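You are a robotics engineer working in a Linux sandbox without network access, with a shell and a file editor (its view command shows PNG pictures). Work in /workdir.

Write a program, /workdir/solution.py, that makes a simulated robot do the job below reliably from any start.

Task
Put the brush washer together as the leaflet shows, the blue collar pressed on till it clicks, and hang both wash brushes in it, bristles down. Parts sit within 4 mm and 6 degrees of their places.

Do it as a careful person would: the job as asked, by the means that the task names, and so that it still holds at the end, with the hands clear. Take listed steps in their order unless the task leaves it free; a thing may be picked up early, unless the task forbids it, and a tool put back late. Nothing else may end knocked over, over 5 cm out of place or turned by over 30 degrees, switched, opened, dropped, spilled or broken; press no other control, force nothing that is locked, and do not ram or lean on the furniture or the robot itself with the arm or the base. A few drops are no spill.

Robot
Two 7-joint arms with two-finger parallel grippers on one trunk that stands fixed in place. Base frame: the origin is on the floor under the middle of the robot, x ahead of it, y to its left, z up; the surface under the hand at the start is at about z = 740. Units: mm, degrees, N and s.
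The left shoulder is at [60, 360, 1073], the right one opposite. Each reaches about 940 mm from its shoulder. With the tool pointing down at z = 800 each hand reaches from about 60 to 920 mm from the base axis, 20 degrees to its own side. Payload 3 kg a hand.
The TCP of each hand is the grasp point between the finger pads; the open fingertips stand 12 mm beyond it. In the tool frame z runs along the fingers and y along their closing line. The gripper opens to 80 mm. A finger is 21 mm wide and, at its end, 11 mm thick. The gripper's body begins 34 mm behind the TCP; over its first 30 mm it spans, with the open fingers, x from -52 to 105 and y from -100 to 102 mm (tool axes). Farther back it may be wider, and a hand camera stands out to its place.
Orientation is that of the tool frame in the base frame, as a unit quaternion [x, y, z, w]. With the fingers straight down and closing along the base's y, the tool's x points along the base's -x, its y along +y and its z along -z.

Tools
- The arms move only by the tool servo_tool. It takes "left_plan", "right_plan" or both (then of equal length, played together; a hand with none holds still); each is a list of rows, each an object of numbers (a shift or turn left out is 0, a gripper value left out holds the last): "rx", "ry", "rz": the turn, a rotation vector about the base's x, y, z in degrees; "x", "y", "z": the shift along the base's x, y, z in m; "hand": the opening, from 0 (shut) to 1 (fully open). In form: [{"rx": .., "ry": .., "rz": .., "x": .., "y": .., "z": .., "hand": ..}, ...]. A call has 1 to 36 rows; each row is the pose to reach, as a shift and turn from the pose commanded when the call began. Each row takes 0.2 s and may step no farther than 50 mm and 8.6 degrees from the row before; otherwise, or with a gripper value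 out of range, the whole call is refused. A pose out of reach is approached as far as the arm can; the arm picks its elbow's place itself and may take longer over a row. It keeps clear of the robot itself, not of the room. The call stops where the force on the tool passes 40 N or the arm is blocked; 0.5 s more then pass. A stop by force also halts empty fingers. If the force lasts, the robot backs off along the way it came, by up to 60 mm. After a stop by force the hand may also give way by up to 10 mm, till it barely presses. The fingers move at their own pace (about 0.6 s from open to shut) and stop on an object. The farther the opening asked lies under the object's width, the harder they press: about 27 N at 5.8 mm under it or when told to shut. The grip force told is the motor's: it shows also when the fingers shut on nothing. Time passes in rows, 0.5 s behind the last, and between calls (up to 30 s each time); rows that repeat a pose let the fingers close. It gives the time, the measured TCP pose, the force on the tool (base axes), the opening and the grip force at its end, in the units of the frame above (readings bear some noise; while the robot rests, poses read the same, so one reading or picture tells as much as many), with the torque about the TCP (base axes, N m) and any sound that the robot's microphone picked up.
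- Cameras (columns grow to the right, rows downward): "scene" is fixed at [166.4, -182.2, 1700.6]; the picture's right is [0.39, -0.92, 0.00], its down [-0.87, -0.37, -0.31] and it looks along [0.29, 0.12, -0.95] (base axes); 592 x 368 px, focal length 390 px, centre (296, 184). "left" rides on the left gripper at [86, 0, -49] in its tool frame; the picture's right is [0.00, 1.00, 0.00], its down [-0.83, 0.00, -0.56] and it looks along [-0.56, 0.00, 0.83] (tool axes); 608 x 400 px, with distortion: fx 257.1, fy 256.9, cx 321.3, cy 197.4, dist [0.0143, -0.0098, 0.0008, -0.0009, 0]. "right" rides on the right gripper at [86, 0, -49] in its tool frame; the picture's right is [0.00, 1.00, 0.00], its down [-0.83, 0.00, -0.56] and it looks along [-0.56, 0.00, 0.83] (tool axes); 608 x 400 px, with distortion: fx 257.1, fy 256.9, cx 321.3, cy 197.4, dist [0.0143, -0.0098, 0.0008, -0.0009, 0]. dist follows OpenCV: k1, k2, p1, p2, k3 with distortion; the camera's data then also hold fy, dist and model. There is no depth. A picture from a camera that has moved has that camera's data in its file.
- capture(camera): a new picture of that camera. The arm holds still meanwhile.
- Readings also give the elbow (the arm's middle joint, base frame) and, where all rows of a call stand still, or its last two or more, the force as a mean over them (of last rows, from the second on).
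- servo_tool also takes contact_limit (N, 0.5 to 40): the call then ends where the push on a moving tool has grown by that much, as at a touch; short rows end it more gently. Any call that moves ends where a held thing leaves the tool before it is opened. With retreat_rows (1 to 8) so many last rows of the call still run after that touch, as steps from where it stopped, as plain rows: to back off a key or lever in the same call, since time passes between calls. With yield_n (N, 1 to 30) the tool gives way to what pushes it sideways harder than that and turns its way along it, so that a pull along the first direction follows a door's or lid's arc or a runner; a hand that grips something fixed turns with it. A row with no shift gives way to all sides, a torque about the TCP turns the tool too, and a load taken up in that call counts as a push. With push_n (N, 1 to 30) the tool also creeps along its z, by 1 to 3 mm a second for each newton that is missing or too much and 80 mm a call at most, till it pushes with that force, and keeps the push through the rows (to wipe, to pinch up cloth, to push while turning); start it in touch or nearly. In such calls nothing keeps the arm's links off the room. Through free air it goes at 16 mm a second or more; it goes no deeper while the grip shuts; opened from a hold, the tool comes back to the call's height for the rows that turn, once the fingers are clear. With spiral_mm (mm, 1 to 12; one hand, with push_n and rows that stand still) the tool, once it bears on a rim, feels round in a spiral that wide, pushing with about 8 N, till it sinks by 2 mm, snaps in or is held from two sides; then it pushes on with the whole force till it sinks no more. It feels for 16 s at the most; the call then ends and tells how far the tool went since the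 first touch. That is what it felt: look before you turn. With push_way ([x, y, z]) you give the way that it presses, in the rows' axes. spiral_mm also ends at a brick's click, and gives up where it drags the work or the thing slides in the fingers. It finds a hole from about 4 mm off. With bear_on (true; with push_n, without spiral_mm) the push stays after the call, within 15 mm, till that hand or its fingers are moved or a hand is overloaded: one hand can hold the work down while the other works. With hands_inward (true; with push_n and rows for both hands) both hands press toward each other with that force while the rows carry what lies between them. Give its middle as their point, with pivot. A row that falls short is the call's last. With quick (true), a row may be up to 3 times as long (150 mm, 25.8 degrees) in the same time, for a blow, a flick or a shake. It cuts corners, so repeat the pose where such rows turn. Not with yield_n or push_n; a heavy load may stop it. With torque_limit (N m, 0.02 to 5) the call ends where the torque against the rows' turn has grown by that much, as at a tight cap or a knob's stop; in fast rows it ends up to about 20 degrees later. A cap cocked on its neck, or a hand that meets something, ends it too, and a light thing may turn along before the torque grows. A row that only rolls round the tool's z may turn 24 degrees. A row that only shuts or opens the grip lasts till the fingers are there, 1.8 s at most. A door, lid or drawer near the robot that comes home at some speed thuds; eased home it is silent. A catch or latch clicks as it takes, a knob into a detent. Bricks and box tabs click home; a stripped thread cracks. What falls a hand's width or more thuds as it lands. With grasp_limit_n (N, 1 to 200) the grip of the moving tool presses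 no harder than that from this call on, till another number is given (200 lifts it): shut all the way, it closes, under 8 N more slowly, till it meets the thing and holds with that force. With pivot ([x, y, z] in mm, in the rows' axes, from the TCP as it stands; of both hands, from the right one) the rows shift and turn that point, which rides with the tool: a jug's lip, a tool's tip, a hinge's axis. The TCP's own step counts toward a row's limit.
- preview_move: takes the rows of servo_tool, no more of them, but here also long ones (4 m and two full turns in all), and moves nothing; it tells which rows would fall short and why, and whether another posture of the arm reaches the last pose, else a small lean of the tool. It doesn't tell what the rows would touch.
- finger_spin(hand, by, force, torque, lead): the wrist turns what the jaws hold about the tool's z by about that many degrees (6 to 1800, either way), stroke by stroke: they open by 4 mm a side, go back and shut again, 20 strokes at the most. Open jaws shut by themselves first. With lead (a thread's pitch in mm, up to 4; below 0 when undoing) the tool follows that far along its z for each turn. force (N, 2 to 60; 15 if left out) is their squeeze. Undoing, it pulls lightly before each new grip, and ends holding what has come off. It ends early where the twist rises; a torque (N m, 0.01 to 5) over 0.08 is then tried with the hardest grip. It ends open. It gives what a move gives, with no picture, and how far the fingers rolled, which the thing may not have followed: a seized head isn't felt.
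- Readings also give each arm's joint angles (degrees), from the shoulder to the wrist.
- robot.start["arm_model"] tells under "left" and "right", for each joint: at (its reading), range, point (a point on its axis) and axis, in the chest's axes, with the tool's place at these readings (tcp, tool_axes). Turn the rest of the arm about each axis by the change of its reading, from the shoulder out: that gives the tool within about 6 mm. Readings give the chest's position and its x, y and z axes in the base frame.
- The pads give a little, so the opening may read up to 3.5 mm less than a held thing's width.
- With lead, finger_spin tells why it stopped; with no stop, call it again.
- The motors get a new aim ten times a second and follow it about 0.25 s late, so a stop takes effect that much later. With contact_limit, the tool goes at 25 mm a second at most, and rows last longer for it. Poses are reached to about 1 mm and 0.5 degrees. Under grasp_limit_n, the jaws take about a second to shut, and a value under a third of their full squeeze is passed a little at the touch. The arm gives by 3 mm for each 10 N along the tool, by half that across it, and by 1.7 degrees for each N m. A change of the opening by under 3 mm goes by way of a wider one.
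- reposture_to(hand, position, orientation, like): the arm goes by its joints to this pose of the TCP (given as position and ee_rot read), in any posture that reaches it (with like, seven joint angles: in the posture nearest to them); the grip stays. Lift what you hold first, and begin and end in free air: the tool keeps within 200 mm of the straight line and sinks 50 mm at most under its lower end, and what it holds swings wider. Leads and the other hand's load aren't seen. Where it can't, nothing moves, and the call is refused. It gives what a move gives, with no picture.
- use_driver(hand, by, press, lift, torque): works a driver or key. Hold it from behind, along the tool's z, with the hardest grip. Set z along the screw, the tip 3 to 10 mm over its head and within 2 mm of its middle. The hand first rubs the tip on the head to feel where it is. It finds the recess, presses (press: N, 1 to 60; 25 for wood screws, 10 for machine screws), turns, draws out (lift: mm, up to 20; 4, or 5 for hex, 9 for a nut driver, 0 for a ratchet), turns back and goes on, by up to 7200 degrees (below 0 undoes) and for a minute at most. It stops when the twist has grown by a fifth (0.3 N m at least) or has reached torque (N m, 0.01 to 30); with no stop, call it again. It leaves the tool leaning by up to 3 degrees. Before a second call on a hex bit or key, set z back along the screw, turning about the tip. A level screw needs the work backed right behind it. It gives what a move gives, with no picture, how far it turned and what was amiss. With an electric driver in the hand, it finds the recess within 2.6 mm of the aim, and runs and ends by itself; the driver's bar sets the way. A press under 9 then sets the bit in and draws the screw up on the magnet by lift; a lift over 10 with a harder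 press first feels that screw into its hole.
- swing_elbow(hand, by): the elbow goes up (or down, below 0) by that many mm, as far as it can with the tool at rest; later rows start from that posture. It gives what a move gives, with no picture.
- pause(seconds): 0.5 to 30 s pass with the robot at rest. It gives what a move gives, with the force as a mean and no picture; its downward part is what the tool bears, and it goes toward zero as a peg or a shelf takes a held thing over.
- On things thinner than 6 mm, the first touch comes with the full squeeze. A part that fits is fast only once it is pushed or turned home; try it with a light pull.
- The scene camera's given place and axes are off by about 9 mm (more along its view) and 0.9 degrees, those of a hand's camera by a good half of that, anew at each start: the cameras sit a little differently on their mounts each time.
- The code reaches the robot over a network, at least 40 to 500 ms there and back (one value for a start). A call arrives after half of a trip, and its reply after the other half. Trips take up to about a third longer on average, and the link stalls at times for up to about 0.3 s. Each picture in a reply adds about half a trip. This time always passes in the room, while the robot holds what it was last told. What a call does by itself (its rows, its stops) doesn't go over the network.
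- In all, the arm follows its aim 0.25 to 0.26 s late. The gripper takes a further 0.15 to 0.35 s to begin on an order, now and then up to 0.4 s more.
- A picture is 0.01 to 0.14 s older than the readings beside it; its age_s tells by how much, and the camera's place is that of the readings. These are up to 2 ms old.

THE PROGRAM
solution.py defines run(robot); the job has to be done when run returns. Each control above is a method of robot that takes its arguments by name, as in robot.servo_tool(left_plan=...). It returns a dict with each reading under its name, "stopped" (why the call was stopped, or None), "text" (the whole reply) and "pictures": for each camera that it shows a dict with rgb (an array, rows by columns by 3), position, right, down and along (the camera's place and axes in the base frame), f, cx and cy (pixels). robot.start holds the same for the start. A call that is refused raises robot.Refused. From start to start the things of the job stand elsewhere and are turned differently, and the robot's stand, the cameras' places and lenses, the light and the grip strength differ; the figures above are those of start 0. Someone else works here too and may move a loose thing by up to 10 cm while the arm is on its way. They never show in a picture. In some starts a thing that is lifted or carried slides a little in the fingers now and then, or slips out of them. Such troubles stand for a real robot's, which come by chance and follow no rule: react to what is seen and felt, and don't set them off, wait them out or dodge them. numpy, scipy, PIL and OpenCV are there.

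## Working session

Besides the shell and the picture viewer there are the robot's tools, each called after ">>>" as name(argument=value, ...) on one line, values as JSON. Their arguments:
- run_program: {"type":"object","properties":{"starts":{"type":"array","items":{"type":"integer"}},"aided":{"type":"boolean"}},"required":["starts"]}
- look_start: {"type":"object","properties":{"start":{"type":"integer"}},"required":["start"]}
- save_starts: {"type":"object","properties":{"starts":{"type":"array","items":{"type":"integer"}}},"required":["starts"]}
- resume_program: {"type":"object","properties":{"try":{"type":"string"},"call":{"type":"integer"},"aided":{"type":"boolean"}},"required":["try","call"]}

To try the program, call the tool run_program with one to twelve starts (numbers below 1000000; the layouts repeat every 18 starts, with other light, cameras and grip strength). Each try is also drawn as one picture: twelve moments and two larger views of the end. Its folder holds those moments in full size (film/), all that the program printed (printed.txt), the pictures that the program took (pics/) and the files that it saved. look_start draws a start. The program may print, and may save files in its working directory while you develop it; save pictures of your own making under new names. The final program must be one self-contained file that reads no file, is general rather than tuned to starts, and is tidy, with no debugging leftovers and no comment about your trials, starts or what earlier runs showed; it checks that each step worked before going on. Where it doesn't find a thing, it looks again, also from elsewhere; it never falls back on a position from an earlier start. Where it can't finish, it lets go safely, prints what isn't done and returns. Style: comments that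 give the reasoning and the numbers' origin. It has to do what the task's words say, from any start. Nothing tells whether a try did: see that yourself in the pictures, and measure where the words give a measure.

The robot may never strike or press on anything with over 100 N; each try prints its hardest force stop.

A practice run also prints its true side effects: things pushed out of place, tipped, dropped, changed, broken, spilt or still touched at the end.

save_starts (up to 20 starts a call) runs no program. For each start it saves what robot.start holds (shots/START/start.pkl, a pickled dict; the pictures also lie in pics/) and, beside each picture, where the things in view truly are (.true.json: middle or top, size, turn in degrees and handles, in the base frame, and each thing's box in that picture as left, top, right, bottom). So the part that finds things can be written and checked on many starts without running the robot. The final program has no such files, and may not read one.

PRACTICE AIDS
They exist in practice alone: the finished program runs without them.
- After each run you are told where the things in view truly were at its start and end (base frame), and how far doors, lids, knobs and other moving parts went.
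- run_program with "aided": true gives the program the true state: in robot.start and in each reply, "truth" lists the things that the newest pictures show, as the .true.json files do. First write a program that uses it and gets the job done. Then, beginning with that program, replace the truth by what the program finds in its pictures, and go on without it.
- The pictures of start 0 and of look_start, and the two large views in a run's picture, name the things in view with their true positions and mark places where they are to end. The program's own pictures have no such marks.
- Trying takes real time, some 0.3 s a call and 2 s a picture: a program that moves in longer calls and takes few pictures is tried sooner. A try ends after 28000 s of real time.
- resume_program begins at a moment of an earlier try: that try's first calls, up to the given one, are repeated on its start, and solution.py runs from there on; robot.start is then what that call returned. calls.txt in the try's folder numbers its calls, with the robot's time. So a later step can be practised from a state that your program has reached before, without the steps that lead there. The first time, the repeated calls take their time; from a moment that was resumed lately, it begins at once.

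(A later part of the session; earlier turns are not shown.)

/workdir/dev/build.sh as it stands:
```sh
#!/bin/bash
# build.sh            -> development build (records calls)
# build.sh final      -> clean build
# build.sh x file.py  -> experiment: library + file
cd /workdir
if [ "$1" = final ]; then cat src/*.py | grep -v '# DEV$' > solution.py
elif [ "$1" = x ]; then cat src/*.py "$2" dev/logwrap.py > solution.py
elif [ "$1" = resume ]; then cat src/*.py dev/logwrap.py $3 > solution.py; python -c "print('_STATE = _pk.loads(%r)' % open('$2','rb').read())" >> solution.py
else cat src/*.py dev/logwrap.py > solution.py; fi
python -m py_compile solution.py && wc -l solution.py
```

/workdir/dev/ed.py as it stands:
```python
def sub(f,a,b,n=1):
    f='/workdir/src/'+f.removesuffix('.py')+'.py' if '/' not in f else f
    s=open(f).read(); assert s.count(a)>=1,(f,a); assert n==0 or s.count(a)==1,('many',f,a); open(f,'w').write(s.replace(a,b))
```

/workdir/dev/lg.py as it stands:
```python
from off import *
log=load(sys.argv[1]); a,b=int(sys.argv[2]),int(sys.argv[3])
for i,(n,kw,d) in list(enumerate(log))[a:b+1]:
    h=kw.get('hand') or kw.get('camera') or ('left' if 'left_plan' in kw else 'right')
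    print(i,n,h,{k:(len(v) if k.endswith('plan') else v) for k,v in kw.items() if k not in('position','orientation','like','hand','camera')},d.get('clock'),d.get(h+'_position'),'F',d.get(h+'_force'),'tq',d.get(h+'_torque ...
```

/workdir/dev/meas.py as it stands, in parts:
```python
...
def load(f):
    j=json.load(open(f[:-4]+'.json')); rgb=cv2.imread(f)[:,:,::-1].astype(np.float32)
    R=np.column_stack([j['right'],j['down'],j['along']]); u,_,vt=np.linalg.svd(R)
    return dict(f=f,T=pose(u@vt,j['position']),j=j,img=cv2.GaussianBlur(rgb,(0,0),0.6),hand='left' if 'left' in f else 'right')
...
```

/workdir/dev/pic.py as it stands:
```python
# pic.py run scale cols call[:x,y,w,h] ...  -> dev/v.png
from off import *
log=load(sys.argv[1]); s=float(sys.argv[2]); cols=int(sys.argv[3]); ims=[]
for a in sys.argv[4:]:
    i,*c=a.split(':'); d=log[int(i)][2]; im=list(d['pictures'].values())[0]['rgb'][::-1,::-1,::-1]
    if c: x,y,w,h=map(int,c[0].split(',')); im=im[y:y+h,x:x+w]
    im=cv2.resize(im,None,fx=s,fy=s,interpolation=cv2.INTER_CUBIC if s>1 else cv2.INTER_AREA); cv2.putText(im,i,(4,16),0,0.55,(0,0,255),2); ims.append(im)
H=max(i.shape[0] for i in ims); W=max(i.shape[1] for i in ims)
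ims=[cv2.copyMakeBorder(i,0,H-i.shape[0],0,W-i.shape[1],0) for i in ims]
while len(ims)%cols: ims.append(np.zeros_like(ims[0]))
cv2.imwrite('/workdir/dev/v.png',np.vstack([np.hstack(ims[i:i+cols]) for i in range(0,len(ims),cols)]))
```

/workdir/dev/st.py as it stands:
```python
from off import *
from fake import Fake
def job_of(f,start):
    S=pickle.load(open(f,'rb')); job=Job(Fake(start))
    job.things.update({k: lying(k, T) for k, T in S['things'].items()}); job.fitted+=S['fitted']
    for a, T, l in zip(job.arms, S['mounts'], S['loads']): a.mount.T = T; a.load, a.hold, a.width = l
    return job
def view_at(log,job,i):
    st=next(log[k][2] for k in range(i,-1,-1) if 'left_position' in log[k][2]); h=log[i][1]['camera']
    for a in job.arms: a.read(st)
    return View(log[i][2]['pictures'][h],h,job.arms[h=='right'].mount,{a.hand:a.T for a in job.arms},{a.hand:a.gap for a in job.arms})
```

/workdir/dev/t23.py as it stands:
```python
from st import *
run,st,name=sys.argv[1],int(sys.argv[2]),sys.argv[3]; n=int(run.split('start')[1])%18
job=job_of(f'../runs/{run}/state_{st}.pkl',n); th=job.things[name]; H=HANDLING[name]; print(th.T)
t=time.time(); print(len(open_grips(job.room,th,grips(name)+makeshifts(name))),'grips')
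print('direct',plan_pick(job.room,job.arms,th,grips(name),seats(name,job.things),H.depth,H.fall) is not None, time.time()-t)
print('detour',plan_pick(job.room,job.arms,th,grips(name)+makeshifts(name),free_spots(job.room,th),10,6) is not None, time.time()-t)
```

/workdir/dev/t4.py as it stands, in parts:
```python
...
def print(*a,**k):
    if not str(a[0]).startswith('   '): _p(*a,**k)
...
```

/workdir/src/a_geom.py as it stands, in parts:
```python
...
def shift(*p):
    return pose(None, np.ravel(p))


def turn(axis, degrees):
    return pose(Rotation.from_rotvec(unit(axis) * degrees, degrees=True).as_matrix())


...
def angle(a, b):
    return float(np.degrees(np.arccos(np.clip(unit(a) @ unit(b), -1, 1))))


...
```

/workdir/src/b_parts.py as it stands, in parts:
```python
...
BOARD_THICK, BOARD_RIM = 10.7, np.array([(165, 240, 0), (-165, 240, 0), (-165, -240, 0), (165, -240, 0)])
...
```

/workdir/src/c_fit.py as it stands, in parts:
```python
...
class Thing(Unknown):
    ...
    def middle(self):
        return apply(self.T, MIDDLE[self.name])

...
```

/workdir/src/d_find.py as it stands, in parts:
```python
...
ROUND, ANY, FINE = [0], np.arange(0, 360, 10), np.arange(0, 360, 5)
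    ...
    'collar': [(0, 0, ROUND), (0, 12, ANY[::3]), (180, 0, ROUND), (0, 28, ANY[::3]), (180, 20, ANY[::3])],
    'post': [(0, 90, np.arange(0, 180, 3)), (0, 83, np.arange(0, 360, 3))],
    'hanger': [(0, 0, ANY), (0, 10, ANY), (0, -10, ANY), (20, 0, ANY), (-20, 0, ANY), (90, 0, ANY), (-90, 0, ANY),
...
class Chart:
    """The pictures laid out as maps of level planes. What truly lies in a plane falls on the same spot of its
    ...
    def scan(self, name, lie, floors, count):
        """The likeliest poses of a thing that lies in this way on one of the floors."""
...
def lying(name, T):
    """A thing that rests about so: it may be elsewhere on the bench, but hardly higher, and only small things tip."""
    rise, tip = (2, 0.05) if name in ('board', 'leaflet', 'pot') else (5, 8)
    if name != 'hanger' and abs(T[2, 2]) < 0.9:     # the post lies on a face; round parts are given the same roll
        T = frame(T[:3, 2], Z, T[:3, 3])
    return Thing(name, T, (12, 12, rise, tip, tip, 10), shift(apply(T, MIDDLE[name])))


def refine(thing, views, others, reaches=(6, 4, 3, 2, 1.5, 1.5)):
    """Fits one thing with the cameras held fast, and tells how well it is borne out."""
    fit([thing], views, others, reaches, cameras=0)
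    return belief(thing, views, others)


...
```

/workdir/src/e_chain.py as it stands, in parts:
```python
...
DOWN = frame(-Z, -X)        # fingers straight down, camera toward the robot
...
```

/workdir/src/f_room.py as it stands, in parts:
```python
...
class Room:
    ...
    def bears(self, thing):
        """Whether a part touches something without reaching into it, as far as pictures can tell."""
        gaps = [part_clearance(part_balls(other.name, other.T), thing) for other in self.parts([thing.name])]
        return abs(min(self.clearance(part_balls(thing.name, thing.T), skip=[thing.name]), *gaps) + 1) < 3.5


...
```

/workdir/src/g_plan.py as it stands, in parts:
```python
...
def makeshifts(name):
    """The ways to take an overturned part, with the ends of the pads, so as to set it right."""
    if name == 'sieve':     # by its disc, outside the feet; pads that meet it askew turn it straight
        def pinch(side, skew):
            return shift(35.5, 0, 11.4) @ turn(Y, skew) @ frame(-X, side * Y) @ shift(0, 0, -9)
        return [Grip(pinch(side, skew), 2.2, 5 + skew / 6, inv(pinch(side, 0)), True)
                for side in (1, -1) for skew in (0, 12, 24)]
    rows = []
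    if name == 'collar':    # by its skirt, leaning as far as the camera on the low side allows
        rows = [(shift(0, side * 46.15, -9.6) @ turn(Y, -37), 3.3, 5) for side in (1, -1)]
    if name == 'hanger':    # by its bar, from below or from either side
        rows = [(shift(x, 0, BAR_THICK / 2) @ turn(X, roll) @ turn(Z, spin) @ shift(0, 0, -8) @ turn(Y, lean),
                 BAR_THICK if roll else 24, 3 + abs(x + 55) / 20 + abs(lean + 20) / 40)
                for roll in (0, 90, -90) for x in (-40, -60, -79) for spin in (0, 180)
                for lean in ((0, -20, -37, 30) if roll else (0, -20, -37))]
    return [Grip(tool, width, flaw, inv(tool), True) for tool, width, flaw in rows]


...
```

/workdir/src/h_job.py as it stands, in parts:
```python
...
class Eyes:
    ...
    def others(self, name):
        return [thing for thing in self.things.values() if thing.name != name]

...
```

>>> run_program(starts=[54,55,56,57,58,59,60,61,62,63,64,65])

```text
start 54: the program ran to its end; ended at 1147 s after 389 calls; force stops 0; side effects: none; picture: runs/035_start54/film.png
truly, at the start (base frame, mm): washer pot middle [480.0, -82.0, 789.0], turned 158.0 degrees; scrub sieve middle [403.0, 193.0, 783.0], turned -23.0 degrees; square post middle [595.0, -62.0, 764.0], turned 101.0 degrees; brush hanger middle [627.0, -254.0, 764.0], turned -46.0 degrees; green wash brush middle [435.0, -262.0, 765.0], turned -90.0 degrees; yellow wash brush middle [435.0, -197.0, 765.0], turned -90.0 degrees; splash collar middle [566.0, 155.0, 763.0], turned -107.0 degrees; brush washer board middle [485.0, -66.0, 753.0], turned -90.0 degrees
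truly, at the end (base frame, mm): washer pot middle [479.0, -82.0, 789.0], turned 158.0 degrees; scrub sieve middle [491.0, -86.0, 805.0], turned -17.0 degrees; square post middle [434.0, -64.0, 831.0], turned -112.0 degrees; brush hanger middle [472.0, -79.0, 886.0], turned 158.0 degrees; green wash brush middle [507.0, -93.0, 878.0], turned 174.0 degrees; yellow wash brush middle [475.0, -81.0, 879.0], turned -36.0 degrees; splash collar middle [490.0, -86.0, 832.0], turned 67.0 degrees
collar: the collar has slipped out of the fingers
collar: the collar is not where it was
post: the post has slipped out of the fingers
post: the post has slipped out of the fingers
hanger: the hanger has slipped out of the fingers
The brush washer is put together, with both brushes in it.
calls 390 pictures 153 real 2224 cpu 426

start 55: the program ran to its end; ended at 786 s after 281 calls; force stops 0; side effects: none; picture: runs/035_start55/film.png
truly, at the start (base frame, mm): washer pot middle [659.0, 124.0, 789.0], turned 92.0 degrees; scrub sieve middle [612.0, 327.0, 789.0], turned 94.0 degrees; square post middle [765.0, 95.0, 764.0], turned -94.0 degrees; brush hanger middle [539.0, 13.0, 764.0], turned 168.0 degrees; green wash brush middle [606.0, -106.0, 765.0], turned -90.0 degrees; yellow wash brush middle [606.0, -41.0, 765.0], turned -90.0 degrees; splash collar middle [794.0, 318.0, 761.0], turned -34.0 degrees; brush washer board middle [655.0, 90.0, 753.0], turned -90.0 degrees
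truly, at the end (base frame, mm): washer pot middle [659.0, 124.0, 789.0], turned 92.0 degrees; scrub sieve middle [660.0, 112.0, 805.0], turned 37.0 degrees; square post middle [657.0, 173.0, 831.0], turned 92.0 degrees; brush hanger middle [659.0, 132.0, 886.0], turned 92.0 degrees; green wash brush middle [659.0, 95.0, 878.0], turned 168.0 degrees; yellow wash brush middle [659.0, 129.0, 879.0], turned -173.0 degrees; splash collar middle [659.0, 113.0, 832.0], turned -68.0 degrees
collar: the collar has slipped out of the fingers
post: the post has slipped out of the fingers
hanger: the hanger has slipped out of the fingers
The brush washer is put together, with both brushes in it.
calls 282 pictures 109 real 1669 cpu 269

start 56: the program ran to its end; ended at 1119 s after 340 calls; force stops 0; side effects: none; picture: runs/035_start56/film.png
truly, at the start (base frame, mm): washer pot middle [435.0, -13.0, 789.0], turned -30.0 degrees; scrub sieve middle [479.0, 200.0, 793.0], turned 123.0 degrees; square post middle [660.0, 5.0, 764.0], turned -13.0 degrees; brush hanger middle [504.0, -287.0, 759.0], turned -73.0 degrees; green wash brush middle [504.0, -199.0, 765.0], turned -89.0 degrees; yellow wash brush middle [503.0, -134.0, 765.0], turned -89.0 degrees; splash collar middle [642.0, 255.0, 761.0], turned 132.0 degrees; brush washer board middle [550.0, -2.0, 753.0], turned -89.0 degrees; brush washer leaflet middle [870.0, 84.0, 873.0], turned -99.0 degrees
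truly, at the end (base frame, mm): washer pot middle [435.0, -13.0, 789.0], turned -30.0 degrees; scrub sieve middle [424.0, -7.0, 805.0], turned 71.0 degrees; square post middle [478.0, -37.0, 831.0], turned -120.0 degrees; brush hanger middle [442.0, -17.0, 886.0], turned -30.0 degrees; green wash brush middle [410.0, 2.0, 878.0], turned -14.0 degrees; yellow wash brush middle [439.0, -16.0, 879.0], turned -27.0 degrees; splash collar middle [425.0, -7.0, 832.0], turned 71.0 degrees
collar: the collar has slipped out of the fingers
post: the post has slipped out of the fingers
hanger: the hanger has slipped out of the fingers
hanger: no grip on the hanger leads to its place
hanger: the hanger has slipped out of the fingers
The brush washer is put together, with both brushes in it.
calls 341 pictures 117 real 2225 cpu 476

start 57: the program ran to its end; ended at 371 s after 108 calls; force stops 0; side effects: none; picture: runs/035_start57/film.png
truly, at the start (base frame, mm): washer pot middle [657.0, 103.0, 789.0], turned 98.0 degrees; scrub sieve middle [493.0, 206.0, 789.0], turned -163.0 degrees; square post middle [764.0, 120.0, 764.0], turned 101.0 degrees; brush hanger middle [605.0, -189.0, 753.0], turned -28.0 degrees; green wash brush middle [601.0, -78.0, 765.0], turned -91.0 degrees; yellow wash brush middle [603.0, -13.0, 765.0], turned -91.0 degrees; splash collar middle [789.0, 361.0, 760.0], turned -77.0 degrees; brush washer board middle [654.0, 117.0, 753.0], turned -91.0 degrees
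truly, at the end (base frame, mm): washer pot middle [657.0, 103.0, 789.0], turned 98.0 degrees; scrub sieve middle [660.0, 92.0, 805.0], turned 75.0 degrees; square post middle [765.0, 121.0, 764.0], turned -108.0 degrees; brush hanger middle [605.0, -189.0, 753.0], turned -28.0 degrees; green wash brush middle [601.0, -78.0, 765.0], turned -91.0 degrees; yellow wash brush middle [603.0, -13.0, 765.0], turned -91.0 degrees; splash collar middle [847.0, 111.0, 759.0], turned -168.0 degrees
collar: the collar has slipped out of the fingers
collar: the right arm has no clear way
collar: the left arm has no clear way
collar: the right arm has no clear way
collar: the left arm has no clear way
collar: the right arm has no clear way
collar: the left arm has no clear way
collar: the right arm has no clear way
Not done: collar, post, hanger, yellow, green, last look.
calls 109 pictures 40 real 874 cpu 174

start 58: the program ran to its end; ended at 906 s after 286 calls; force stops 0; side effects: none; picture: runs/035_start58/film.png
truly, at the start (base frame, mm): washer pot middle [474.0, 87.0, 789.0], turned -17.0 degrees; scrub sieve middle [440.0, 278.0, 789.0], turned -33.0 degrees; square post middle [706.0, 83.0, 764.0], turned -6.0 degrees; brush hanger middle [723.0, -56.0, 764.0], turned 138.0 degrees; green wash brush middle [538.0, -110.0, 765.0], turned -93.0 degrees; yellow wash brush middle [541.0, -45.0, 765.0], turned -93.0 degrees; splash collar middle [701.0, 303.0, 763.0], turned -156.0 degrees; brush washer board middle [596.0, 83.0, 753.0], turned -93.0 degrees; brush washer leaflet middle [916.0, -17.0, 873.0], turned -97.0 degrees
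truly, at the end (base frame, mm): washer pot middle [474.0, 87.0, 789.0], turned -17.0 degrees; scrub sieve middle [463.0, 91.0, 805.0], turned -10.0 degrees; brush hanger middle [482.0, 84.0, 886.0], turned -17.0 degrees; green wash brush middle [446.0, 96.0, 878.0], turned 115.0 degrees; yellow wash brush middle [478.0, 85.0, 879.0], turned -47.0 degrees; splash collar middle [463.0, 90.0, 832.0], turned 121.0 degrees
collar: the collar has slipped out of the fingers
post: the post has slipped out of the fingers
hanger: the hanger has slipped out of the fingers
The brush washer is put together, with both brushes in it.
calls 287 pictures 104 real 1859 cpu 313

start 59: the program ran to its end; ended at 958 s after 338 calls; force stops 0; side effects: none; picture: runs/035_start59/film.png
truly, at the start (base frame, mm): washer pot middle [521.0, 91.0, 789.0], turned -66.0 degrees; scrub sieve middle [419.0, 306.0, 785.0], turned -149.0 degrees; square post middle [701.0, 83.0, 764.0], turned -10.0 degrees; brush hanger middle [793.0, 27.0, 753.0], turned -86.0 degrees; green wash brush middle [541.0, -117.0, 765.0], turned -90.0 degrees; yellow wash brush middle [542.0, -52.0, 765.0], turned -90.0 degrees; splash collar middle [703.0, 332.0, 761.0], turned 65.0 degrees; brush washer board middle [591.0, 78.0, 753.0], turned -90.0 degrees
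truly, at the end (base frame, mm): washer pot middle [521.0, 91.0, 789.0], turned -66.0 degrees; scrub sieve middle [516.0, 103.0, 805.0], turned -166.0 degrees; square post middle [541.0, 46.0, 831.0], turned 24.0 degrees; brush hanger middle [524.0, 84.0, 886.0], turned -66.0 degrees; green wash brush middle [509.0, 118.0, 878.0], turned -52.0 degrees; yellow wash brush middle [523.0, 86.0, 879.0], turned -111.0 degrees; splash collar middle [516.0, 102.0, 832.0], turned -21.0 degrees
collar: the collar has slipped out of the fingers
post: the post has slipped out of the fingers
hanger: the hanger has slipped out of the fingers
yellow: the yellow is not where it was
yellow: the yellow has slipped out of the fingers
The brush washer is put together, with both brushes in it.
calls 339 pictures 129 real 2045 cpu 369

start 60: the program ran to its end; ended at 807 s after 283 calls; force stops 0; side effects: none; picture: runs/035_start60/film.png
truly, at the start (base frame, mm): washer pot middle [561.0, 23.0, 789.0], turned 12.0 degrees; scrub sieve middle [569.0, 201.0, 793.0], turned 66.0 degrees; square post middle [765.0, -5.0, 764.0], turned -19.0 degrees; brush hanger middle [578.0, -301.0, 753.0], turned 49.0 degrees; green wash brush middle [606.0, -205.0, 765.0], turned -90.0 degrees; yellow wash brush middle [606.0, -140.0, 765.0], turned -90.0 degrees; splash collar middle [783.0, 214.0, 762.0], turned 104.0 degrees; brush washer board middle [655.0, -10.0, 753.0], turned -90.0 degrees
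truly, at the end (base frame, mm): washer pot middle [561.0, 22.0, 789.0], turned 12.0 degrees; scrub sieve middle [551.0, 20.0, 805.0], turned 47.0 degrees; square post middle [609.0, 32.0, 831.0], turned 102.0 degrees; brush hanger middle [569.0, 23.0, 886.0], turned 12.0 degrees; green wash brush middle [532.0, 15.0, 878.0], turned 72.0 degrees; yellow wash brush middle [566.0, 23.0, 879.0], turned -2.0 degrees; splash collar middle [550.0, 20.0, 832.0], turned 47.0 degrees
collar: the collar has slipped out of the fingers
post: the post has slipped out of the fingers
hanger: the hanger has slipped out of the fingers
The brush washer is put together, with both brushes in it.
calls 284 pictures 105 real 1720 cpu 256

start 61: the program ran to its end; ended at 1094 s after 313 calls; force stops 0; side effects: none; picture: runs/035_start61/film.png
truly, at the start (base frame, mm): washer pot middle [419.0, 100.0, 789.0], turned -166.0 degrees; scrub sieve middle [463.0, 384.0, 785.0], turned 133.0 degrees; square post middle [656.0, 134.0, 764.0], turned 7.0 degrees; brush hanger middle [722.0, -60.0, 753.0], turned -92.0 degrees; green wash brush middle [494.0, -65.0, 765.0], turned -91.0 degrees; yellow wash brush middle [495.0, 0.0, 765.0], turned -91.0 degrees; splash collar middle [590.0, 345.0, 763.0], turned -113.0 degrees; brush washer board middle [546.0, 130.0, 753.0], turned -91.0 degrees; brush washer leaflet middle [862.0, 228.0, 873.0], turned -90.0 degrees
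truly, at the end (base frame, mm): washer pot middle [419.0, 100.0, 789.0], turned -166.0 degrees; scrub sieve middle [431.0, 103.0, 805.0], turned 165.0 degrees; square post middle [376.0, 47.0, 797.0], turned -73.0 degrees; brush hanger middle [722.0, -60.0, 753.0], turned -92.0 degrees; green wash brush middle [494.0, -65.0, 765.0], turned -91.0 degrees; yellow wash brush middle [495.0, 1.0, 765.0], turned -91.0 degrees; splash collar middle [430.0, 103.0, 832.0], turned 172.0 degrees
sieve: the sieve has slipped out of the fingers
collar: the collar has slipped out of the fingers
post: the post has slipped out of the fingers
post: the post is not to be found
post: the post is not to be found
post: the post is not to be found
Not done: post, hanger, yellow, green, last look.
calls 314 pictures 126 real 2149 cpu 471

start 62: the program ran to its end; ended at 931 s after 342 calls; force stops 0; side effects: none; picture: runs/035_start62/film.png
truly, at the start (base frame, mm): washer pot middle [501.0, 44.0, 789.0], turned -75.0 degrees; scrub sieve middle [326.0, -33.0, 785.0], turned -16.0 degrees; square post middle [615.0, 30.0, 764.0], turned -65.0 degrees; brush hanger middle [678.0, 89.0, 762.0], turned 127.0 degrees; green wash brush middle [460.0, -175.0, 765.0], turned -89.0 degrees; yellow wash brush middle [459.0, -110.0, 765.0], turned -89.0 degrees; splash collar middle [425.0, 246.0, 763.0], turned -127.0 degrees; brush washer board middle [505.0, 22.0, 753.0], turned -89.0 degrees; brush washer leaflet middle [851.0, 80.0, 873.0], turned -91.0 degrees
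truly, at the end (base frame, mm): washer pot middle [501.0, 45.0, 789.0], turned -75.0 degrees; scrub sieve middle [498.0, 56.0, 805.0], turned -25.0 degrees; square post middle [513.0, -3.0, 831.0], turned -75.0 degrees; brush hanger middle [503.0, 37.0, 886.0], turned -75.0 degrees; green wash brush middle [494.0, 73.0, 878.0], turned -88.0 degrees; yellow wash brush middle [502.0, 39.0, 879.0], turned -16.0 degrees; splash collar middle [498.0, 56.0, 832.0], turned 177.0 degrees
collar: the collar has slipped out of the fingers
post: the post has slipped out of the fingers
hanger: the hanger has slipped out of the fingers
yellow: the yellow is not where it was
The brush washer is put together, with both brushes in it.
calls 343 pictures 127 real 1933 cpu 319

start 63: the program ran to its end; ended at 904 s after 270 calls; force stops 0; side effects: none; picture: runs/035_start63/film.png
truly, at the start (base frame, mm): washer pot middle [463.0, 98.0, 789.0], turned -101.0 degrees; scrub sieve middle [417.0, 266.0, 793.0], turned 145.0 degrees; square post middle [662.0, 68.0, 764.0], turned -20.0 degrees; brush hanger middle [597.0, 83.0, 764.0], turned 43.0 degrees; green wash brush middle [500.0, -131.0, 765.0], turned -91.0 degrees; yellow wash brush middle [501.0, -66.0, 765.0], turned -91.0 degrees; splash collar middle [621.0, 309.0, 763.0], turned 50.0 degrees; brush washer board middle [552.0, 64.0, 753.0], turned -91.0 degrees; brush washer leaflet middle [871.0, 30.0, 873.0], turned -84.0 degrees
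truly, at the end (base frame, mm): washer pot middle [463.0, 98.0, 789.0], turned -101.0 degrees; scrub sieve middle [465.0, 110.0, 805.0], turned 144.0 degrees; square post middle [454.0, 50.0, 831.0], turned -101.0 degrees; brush hanger middle [461.0, 90.0, 886.0], turned -101.0 degrees; green wash brush middle [468.0, 126.0, 878.0], turned -56.0 degrees; yellow wash brush middle [462.0, 93.0, 879.0], turned -55.0 degrees; splash collar middle [465.0, 109.0, 832.0], turned 16.0 degrees
collar: the collar has slipped out of the fingers
post: the post has slipped out of the fingers
hanger: the hanger has slipped out of the fingers
The brush washer is put together, with both brushes in it.
calls 271 pictures 103 real 1851 cpu 293

start 64: the program ran to its end; ended at 751 s after 281 calls; force stops 0; side effects: none; picture: runs/035_start64/film.png
truly, at the start (base frame, mm): washer pot middle [573.0, 64.0, 789.0], turned -7.0 degrees; scrub sieve middle [533.0, 221.0, 793.0], turned 135.0 degrees; square post middle [701.0, 33.0, 764.0], turned -48.0 degrees; brush hanger middle [735.0, -98.0, 764.0], turned -134.0 degrees; green wash brush middle [549.0, -173.0, 765.0], turned -88.0 degrees; yellow wash brush middle [546.0, -108.0, 765.0], turned -88.0 degrees; splash collar middle [693.0, 225.0, 763.0], turned 18.0 degrees; brush washer board middle [591.0, 24.0, 753.0], turned -88.0 degrees
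truly, at the end (base frame, mm): washer pot middle [573.0, 64.0, 789.0], turned -7.0 degrees; scrub sieve middle [561.0, 64.0, 805.0], turned 104.0 degrees; square post middle [621.0, 58.0, 831.0], turned 83.0 degrees; brush hanger middle [581.0, 63.0, 886.0], turned -7.0 degrees; green wash brush middle [543.0, 68.0, 878.0], turned 102.0 degrees; yellow wash brush middle [577.0, 63.0, 879.0], turned -22.0 degrees; splash collar middle [561.0, 66.0, 832.0], turned -38.0 degrees
collar: the collar has slipped out of the fingers
post: the post has slipped out of the fingers
hanger: the hanger has slipped out of the fingers
The brush washer is put together, with both brushes in it.
calls 282 pictures 112 real 1685 cpu 257

start 65: the program ran to its end; ended at 588 s after 237 calls; force stops 0; side effects: none; picture: runs/035_start65/film.png
truly, at the start (base frame, mm): washer pot middle [569.0, -43.0, 789.0], turned 85.0 degrees; scrub sieve middle [400.0, 134.0, 789.0], turned -42.0 degrees; square post middle [663.0, -6.0, 764.0], turned 120.0 degrees; brush hanger middle [661.0, -262.0, 762.0], turned -36.0 degrees; green wash brush middle [497.0, -201.0, 765.0], turned -92.0 degrees; yellow wash brush middle [499.0, -136.0, 765.0], turned -92.0 degrees; splash collar middle [677.0, 240.0, 761.0], turned -25.0 degrees; brush washer board middle [553.0, -8.0, 753.0], turned -92.0 degrees
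truly, at the end (base frame, mm): washer pot middle [569.0, -43.0, 789.0], turned 85.0 degrees; scrub sieve middle [570.0, -53.0, 805.0], turned -68.0 degrees; square post middle [574.0, 6.0, 831.0], turned -5.0 degrees; brush hanger middle [570.0, -35.0, 886.0], turned 85.0 degrees; green wash brush middle [567.0, -72.0, 878.0], turned -178.0 degrees; yellow wash brush middle [570.0, -38.0, 879.0], turned -170.0 degrees; splash collar middle [568.0, -54.0, 832.0], turned -71.0 degrees
collar: the collar has slipped out of the fingers
post: the post has slipped out of the fingers
hanger: the hanger has slipped out of the fingers
The brush washer is put together, with both brushes in it.
calls 238 pictures 90 real 1200 cpu 167
```

```bash
cd /workdir; grep -n -A14 "letting go of collar" runs/035_start57/log.txt | cut -c1-200; echo; grep -n -A16 "letting go of post" runs/035_start61/log.txt | cut -c1-200; echo; grep -n -E "taker|offered|dragged" runs/035_*/log.txt | cut -c1-190; python - <<'EOF'
from PIL import Image
a=Image.open('runs/035_start57/film.png'); b=Image.open('runs/035_start61/film.png')
im=Image.new('RGB',(1280,800)); im.paste(a.crop((0,600,1280,1000)),(0,0)); im.paste(b.crop((0,600,1280,1000)),(0,400)); im.save('dev/v.png')
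EOF
```

```text
30:      letting go of collar at [681.49 118.29 928.27] from the end 52.88219708272329
31-      lost: None 0.0 [659.7  92.4 901. ] {}
32-collar: the collar has slipped out of the fingers
33-!! setback at call 58 [('left', None, 0.0, array([659.7,  92.4, 901. ])), ('right', None, 79.9, array([ 289.3, -561.4, 1089.9]))] {'collar'}
34--- call 59 clock 169.7 cpu 62 ['sieve']
35-   in place collar 0.00
36-   on washer collar 0.04 [ 2.87  1.27 10.72 -2.53 -3.07  0.04]
37-   on top 0.1720567915522988 [  1.14  92.29 -10.69  -8.08   8.47  82.49]
38-      follow left [-11.  10.  31. 121.  -6.  50. -26.] [ 15.   9.   4. 122.  -0.  49. -30.] (1.7792839174891601, 0.3016839786228631) False
39-   spot collar 0.80 (array([847.07, 111.31, 757.22]), array([ 0.14, -0.  ,  0.99]))
40-   seated collar [  -7.62 -189.2   -73.62] tilt 8.3
41-collar: the right arm has no clear way
42-!! setback at call 74 [('left', None, 80.0, array([ 320.8,  438.3, 1088.9])), ('right', None, 0.0, array([ 290. , -560.7, 1089.8]))] {'collar'}
43--- call 74 clock 236.3 cpu 110 ['sieve']
44-   spot collar 0.83 (array([846.38, 111.19, 757.48]), array([ 0.15, -0.  ,  0.99]))

74:      letting go of post at [410.94  51.94 895.69] from the end 58.46769836626972
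75-      lost: None 0.0 [378.8  72.4 944.2] {}
76-post: the post has slipped out of the fingers
77-!! setback at call 140 [('left', None, 0.0, array([378.8,  72.4, 944.2])), ('right', None, 80.0, array([ 289.5, -560. , 1090. ]))] {'post'}
78--- call 141 clock 433.4 cpu 158 ['sieve', 'collar']
79-   in place post 0.02
80-   on washer post 0.13 [  1.28  -2.99   8.3  -14.83   9.26   0.03]
81-   spot post 0.43 (array([354.03,  80.38, 745.28]), array([ 0.02,  1.  , -0.03]))
82-   spot post 0.32 (array([409.84,  44.43, 772.05]), array([0.97, 0.25, 0.01]))
83-   spot post 0.18 (array([547.93,  69.6 , 765.92]), array([-0.02, -1.  ,  0.01]))
84-      follow left [-26. -29.  40. 157.  24.  48.  45.] [  9. -23.   3. 158.   1.  44.  62.] (0.7034419649318702, 0.3434427593331472) False
85-   spot post 0.31 (array([415.52, 376.09, 744.65]), array([ 1.  , -0.01, -0.  ]))
86-   spot post 0.44 (array([448.6 , 365.8 , 744.83]), array([ 1.  , -0.01, -0.  ]))
87-      follow right [ -7.  -2.  51. 136.   2.  46.  92.] [ 32.  -2.  12. 136.  -1.  45.  94.] (1.8355258846214226, 0.28751838144300973) False
88-   spot post 0.00 None
89-   spot post 0.19 (array([633.89, 112.77, 755.59]), array([ 0.19,  0.98, -0.04]))
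90-   spot post 0.32 (array([634.34, 153.45, 761.14]), array([ 0.16, -0.98, -0.11]))

runs/035_start54/log.txt:57:   taker gap 28.794355227787896 [[ 0.  0. -1.]
runs/035_start54/log.txt:59:   offered 0.8390600061053227 [ 0.92  1.71 -4.65  0.53  4.6   0.17]
runs/035_start54/log.txt:60:   offered 0.7780120393588552 [ 0.08  0.34  0.14  0.42 -0.17  0.02]
runs/035_start54/log.txt:148:   taker gap 27.982894277892466 [[ 0.  0. -1.]
runs/035_start54/log.txt:150:   offered 0.7649526557205236 [-1.3   1.13 -0.49  0.48  0.29  0.57]
runs/035_start54/log.txt:151:   offered 0.4358671347770008 [-0.88 -0.33  0.28  0.39 -0.19 -0.22]
runs/035_start56/log.txt:86:   dragged [ 458.9 -102.3  790.4] [ 436.37 -102.45  789.55] [ 458.37 -102.09  789.55] [-1.6  0.3  4.7] None
runs/035_start56/log.txt:88:   dragged [ 439.9 -105.8  790.2] [ 459.68 -102.95  789.68] [ 437.69 -103.31  789.68] [1.5 0.2 4.8] None
runs/035_start56/log.txt:90:   dragged [ 460.7 -105.8  790.5] [ 438.4  -103.48  789.72] [ 460.4  -103.12  789.72] [-1.2 -0.6  3.6] None
runs/035_start56/log.txt:95:   dragged [483.3 -98.9 789.6] [ 464.71 -110.23  789.47] [483.58 -98.92 789.47] [-0.2  0.9  0.2] None
runs/035_start56/log.txt:97:   dragged [494.2 -88.7 790.5] [475.33 -99.12 789.41] [494.2  -87.81 789.41] [-0.9  0.4  3.4] None
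runs/035_start59/log.txt:43:   taker gap 28.79435522778784 [[ 0.  0. -1.]
runs/035_start59/log.txt:45:   offered 0.8026815909006488 [ 0.26 -0.03 -4.76  0.72 -3.56 -0.02]
runs/035_start59/log.txt:46:   offered 0.7775417261252215 [ 0.18 -0.11  0.05 -0.14 -0.08  0.01]
runs/035_start60/log.txt:102:   dragged [665.9 -64.  787.5] [ 591.26 -105.67  784.04] [664.84 -63.11 784.04] [ 0.3 -0.7  0.1] None
runs/035_start60/log.txt:108:   taker gap 28.10039760487127 [[ 0.  0. -1.]
runs/035_start60/log.txt:110:   offered 0.7393071354856176 [-3.33  1.15  7.95  2.37 -4.34  1.54]
runs/035_start60/log.txt:111:   offered 1.5342879296741284e-05 [ 1.67 -0.23 -0.14 -1.74 -0.32 -0.94]
runs/035_start62/log.txt:73:   dragged [657.6 -59.9 772.7] [573.79 -62.76 771.53] [658.77 -60.65 771.53] [-1.   0.3  2.7] None
runs/035_start62/log.txt:110:   dragged [587.1  74.5 853.7] [546.71  51.13 854.79] [585.11  74.59 854.79] [0.4 0.1 0.1] None
runs/035_start62/log.txt:115:   dragged [666.8  84.4 784.7] [621.79  83.03 783.02] [666.78  84.15 783.02] [-0.6 -0.5  2.7] None
runs/035_start62/log.txt:122:   taker gap 44.01665459369876 [[ 0.  0. -1.]
runs/035_start62/log.txt:124:   offered 0.7009612771370458 [ 2.17  0.09  1.54  0.63 -2.17 -0.71]
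runs/035_start62/log.txt:125:   offered 0.7650177915019684 [ 0.63  0.16  0.4  -0.26 -0.01  0.14]
```

View /workdir/dev/v.png

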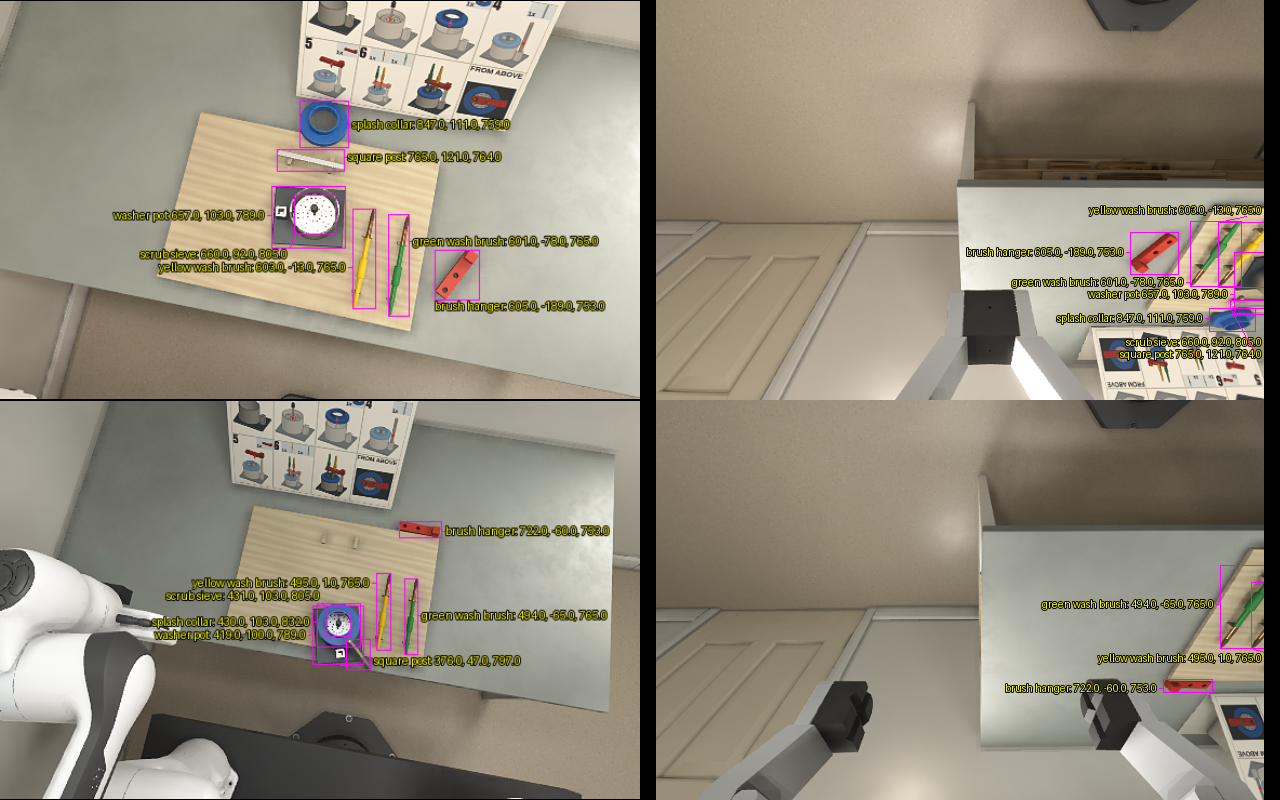

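```bash
cd /workdir/dev; cat t28.py; cat t17.py; ls ../runs/035_start57/*.pkl ../runs/035_start61/*.pkl | tr '\n' ' '; python lg.py ../runs/035_start61 140 175 | grep capture | cut -c1-60 | tr '\n' ';'
```

```text
# replay seeks: name run:state[:ncalls] ...
from st import *
name=sys.argv[1]
for a in sys.argv[2:]:
    run,st,*m=a.split(':'); st=int(st)
    n=int(run.split('start')[1])%18; log=load('../runs/'+run); job=job_of(f'../runs/{run}/state_{st}.pkl',n); k=st
    job.things.pop(name,None); c=[i for i in range(k+1,min(k+int(m[0] if m else 24),len(log))) if log[i][0]=='capture']; V=[view_at(log,job,i) for i in c]
    dips=[np.degrees(np.arcsin(-v.T[2,2])) for v in V]; print(run,st)
    for j in range(2,len(V)):
        if dips[j]>66 and 40<dips[j-1]<68 and 40<dips[j-2]<68:
            T=V[j].T; spot=T[:3,3]+T[:3,2]*(760-T[2,3])/T[2,2]; t=time.time(); print(c[j],spot[:2].round(),end=''); job.spot(name,V[j-2:j+1],(spot[:2]-260,spot[:2]+260)); job.things.pop(name,None); print('      %.0fs'%(time.time()-t),flush=True)
# regression of searches: survey and seek
from st import *
import off,os
off.print=lambda *a,**k:None
names=sys.argv[1].split(',')
def caps(log,a,b): return [i for i in range(a,b) if log[i][0]=='capture']
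for run in sys.argv[2:]:
    n=int(run.split('start')[1])%18; log=load(run)
    fs=sorted(glob.glob(run+'/state_*.pkl'),key=lambda f:int(f.split('_')[-1][:-4]))
    f=next(f for f in fs if 'pot' in pickle.load(open(f,'rb'))['things']); job=job_of(f,n); k=int(f.split('_')[-1][:-4])
    c=caps(log,0,k+1); V=[view_at(log,job,i) for i in c[-8:-5]+c[-4:-1]+c[-10:-8]+[c[-5],c[-1]]]
    b=job.things['board'].middle[:2]; out=run[-11:]
    for name in names:
        old=job.things.pop(name); t=time.time(); ok=job.spot(name,V,(b-(230,480),b+(300,480)),closer=False)
        out+=' | %s %s'%(name[:3],'%.2f d%.1f a%.0f %.0fs'%(belief(job.things[name],V,job.others(name)),norm(job.things[name].middle-old.middle),angle(old.T[:3,2],job.things[name].T[:3,2]),time.time()-t) if ok else 'NONE'); job.things[name]=old
    print(out,flush=True)
../runs/035_start57/calls.pkl ../runs/035_start57/state_0.pkl ../runs/035_start57/state_102.pkl ../runs/035_start57/state_24.pkl ../runs/035_start57/state_37.pkl ../runs/035_start57/state_49.pkl ../runs/035_start57/state_59.pkl ../runs/035_start57/state_74.pkl ../runs/035_start57/state_79.pkl ../runs/035_start57/state_85.pkl ../runs/035_start57/state_91.pkl ../runs/035_start57/state_97.pkl ../runs/035_start61/calls.pkl ../runs/035_start61/state_0.pkl ../runs/035_start61/state_119.pkl ../runs/035_start61/state_130.pkl ../runs/035_start61/state_141.pkl ../runs/035_start61/state_211.pkl ../runs/035_start61/state_23.pkl ../runs/035_start61/state_257.pkl ../runs/035_start61/state_32.pkl ../runs/035_start61/state_79.pkl ../runs/035_start61/state_88.pkl ../runs/035_start61/state_99.pkl 143 capture left {} None None F None tq None gap None  ;145 capture left {} None None F None tq None gap None  ;148 capture left {} None None F None tq None gap None  ;151 capture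 left {} None None F None tq None gap None  ;153 capture left {} None None F None tq None gap None  ;155 capture left {} None None F None tq None gap None  ;157 capture left {} None None F None tq None gap None  ;159 capture left {} None None F None tq None gap None  ;161 capture left {} None None F None tq None gap None  ;163 capture left {} None None F None tq None gap None  ;165 capture left {} None None F None tq None gap None  ;167 capture left {} None None F None tq None gap None  ;169 capture left {} None None F None tq None gap None  ;171 capture left {} None None F None tq None gap None  ;174 capture left {} None None F None tq None gap None  ;
```

```bash
cd /workdir/dev; cat > /tmp/e.py <<'EOF'
from ed import *
sub('d_find', """    'post': [(0, 90, np.arange(0, 180, 3)), (0, 83, np.arange(0, 360, 3))],""",
"""    'post': [(0, 90, np.arange(0, 180, 3)), (0, 83, np.arange(0, 360, 3))] + [(0, tip, FINE) for tip in (52, 38, 66)],""")
sub('g_plan', """        rows = [(shift(0, side * 46.15, -9.6) @ turn(Y, -37), 3.3, 5) for side in (1, -1)]
""", """        rows = [(shift(0, side * 46.15, -9.6) @ turn(Y, -37), 3.3, 5) for side in (1, -1)]
        rows += [(shift(0, 0, 30) @ turn(Y, lean) @ DOWN, 59, 5) for lean in (25, 40, -25, -40)]    # or at arm's length
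""")
EOF
PYTHONPATH=. python /tmp/e.py; export OMP_NUM_THREADS=1; python t23.py 035_start57 79 collar | tail -5 & python t28.py post 035_start61:141:22; wait; python pic.py ../runs/035_start61 0.7 3 151 153 155 157 159 161
```

```text
 [  0.     0.     0.     1.  ]]
20 grips
direct False 1.580235242843628
   plan collar left cost 8.1 grip at [ 0.  0. 30.] along [-0.42  0.   -0.91] x [-0.91  0.    0.42]
detour True 4.879993438720703
035_start61 141
157 [375.  74.]   spot post 0.45 (array([470.33,   3.96, 745.27]), array([-1.  ,  0.01, -0.  ]))
      follow left [  18.  -10.  -25.  126.    9.   62. -141.] [ 27.   9.  10. 141.   5.  25. -43.] (414.4867428519276, 55.687275968883405) False
   spot post 0.51 (array([550.72, -43.65, 794.51]), array([-0.67,  0.57,  0.48]))
      47s
```

View /workdir/dev/v.png

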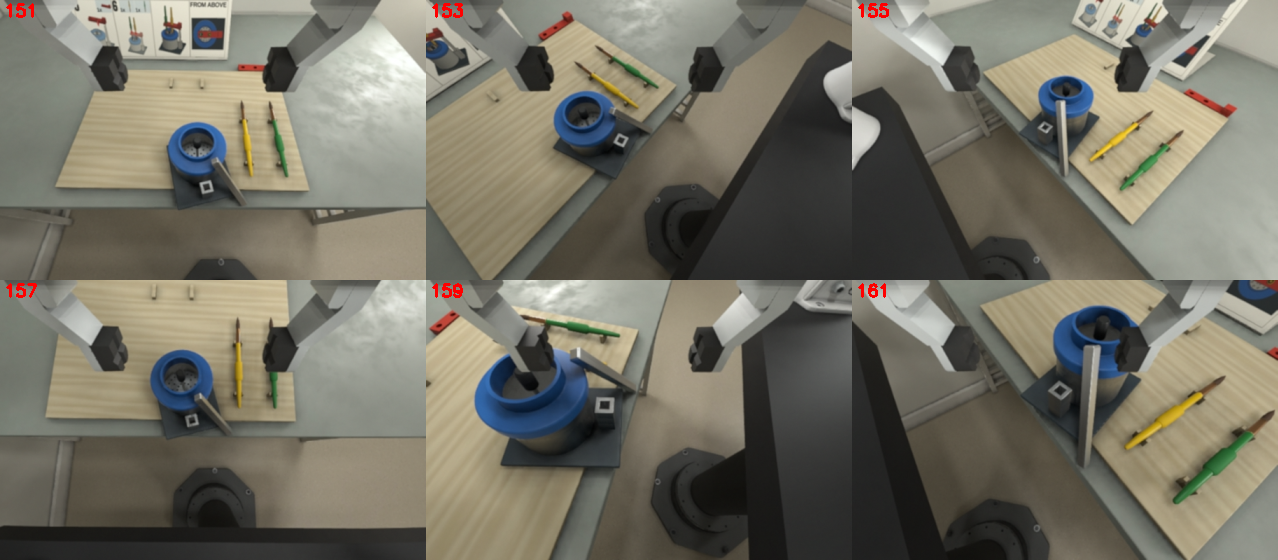

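```bash
cd /workdir/dev; cat > t43.py <<'EOF'
from st import *
run='035_start61'; log=load('../runs/'+run); job=job_of(f'../runs/{run}/state_141.pkl',61%18); job.things.pop('post',None)
for calls in ((143,145,148,151),(153,155,157)):
  V=[view_at(log,job,i) for i in calls]; known=job.others('post'); pot=job.things['pot'].middle[:2]; lv=job.things['board'].T[2,3]
  for mask in (known,[job.things['board']]):
    ch=Chart('post',V,mask,(pot-130,pot+130))
    for tip in (52,42,33,25):
        t=time.time(); rows=[]
        for k,T in enumerate(ch.scan('post',(0,tip,FINE),[lv,lv-BOARD_THICK],8)):
            th=lying('post',T); s=refine(th,V,known); rows.append((s,k,th))
        s,k,th=max(rows,key=lambda r:r[0]); print(calls[0],len(mask),tip,'%.2f'%s,k,th.middle,'tilt %.0f'%angle(th.T[:3,2],Z),job.room.bears(th),'%.0fs'%(time.time()-t),flush=True)
EOF
OMP_NUM_THREADS=1 python t43.py
```

```text
143 8 52 0.13 4 [369.32  32.65 795.07] tilt 51 True 3s
143 8 42 0.12 3 [413.77  25.9  787.29] tilt 46 True 2s
143 8 33 0.11 5 [535.09  41.14 800.35] tilt 39 False 2s
143 8 25 0.09 6 [450.18  38.66 814.92] tilt 25 True 1s
143 1 52 0.29 5 [380.5   66.21 785.59] tilt 49 True 3s
143 1 42 0.17 4 [470.44 119.89 798.7 ] tilt 43 False 2s
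143 1 33 0.16 4 [469.61 125.16 803.85] tilt 37 False 2s
143 1 25 0.12 3 [391.12  39.04 814.64] tilt 31 True 2s
153 8 52 0.24 1 [352.13 212.61 755.43] tilt 77 False 2s
153 8 42 0.19 0 [345.64 191.7  790.93] tilt 35 False 1s
153 8 33 0.23 6 [519.71 -15.72 817.21] tilt 35 False 1s
153 8 25 0.20 1 [521.66 -17.5  813.13] tilt 22 False 1s
153 1 52 0.21 4 [478.57  -6.19 785.51] tilt 52 False 2s
153 1 42 0.24 4 [450.09   6.48 799.94] tilt 41 True 1s
153 1 33 0.25 4 [419.58  85.31 804.35] tilt 34 True 1s
153 1 25 0.19 4 [524.92 -20.58 807.49] tilt 23 False 1s
```

```bash
cd /workdir/dev; cat > /tmp/e.py <<'EOF'
from ed import *
sub('d_find', """ + [(0, tip, FINE) for tip in (52, 38, 66)],""", ",")
sub('g_plan', '''    """The ways to take an overturned part, with the ends of the pads, so as to set it right."""''',
 '''    """The ways to take a part that is overturned or far off, so as to set it right."""''')
EOF
PYTHONPATH=. python /tmp/e.py; cd ..; dev/build.sh
```

```text
2117 solution.py
```

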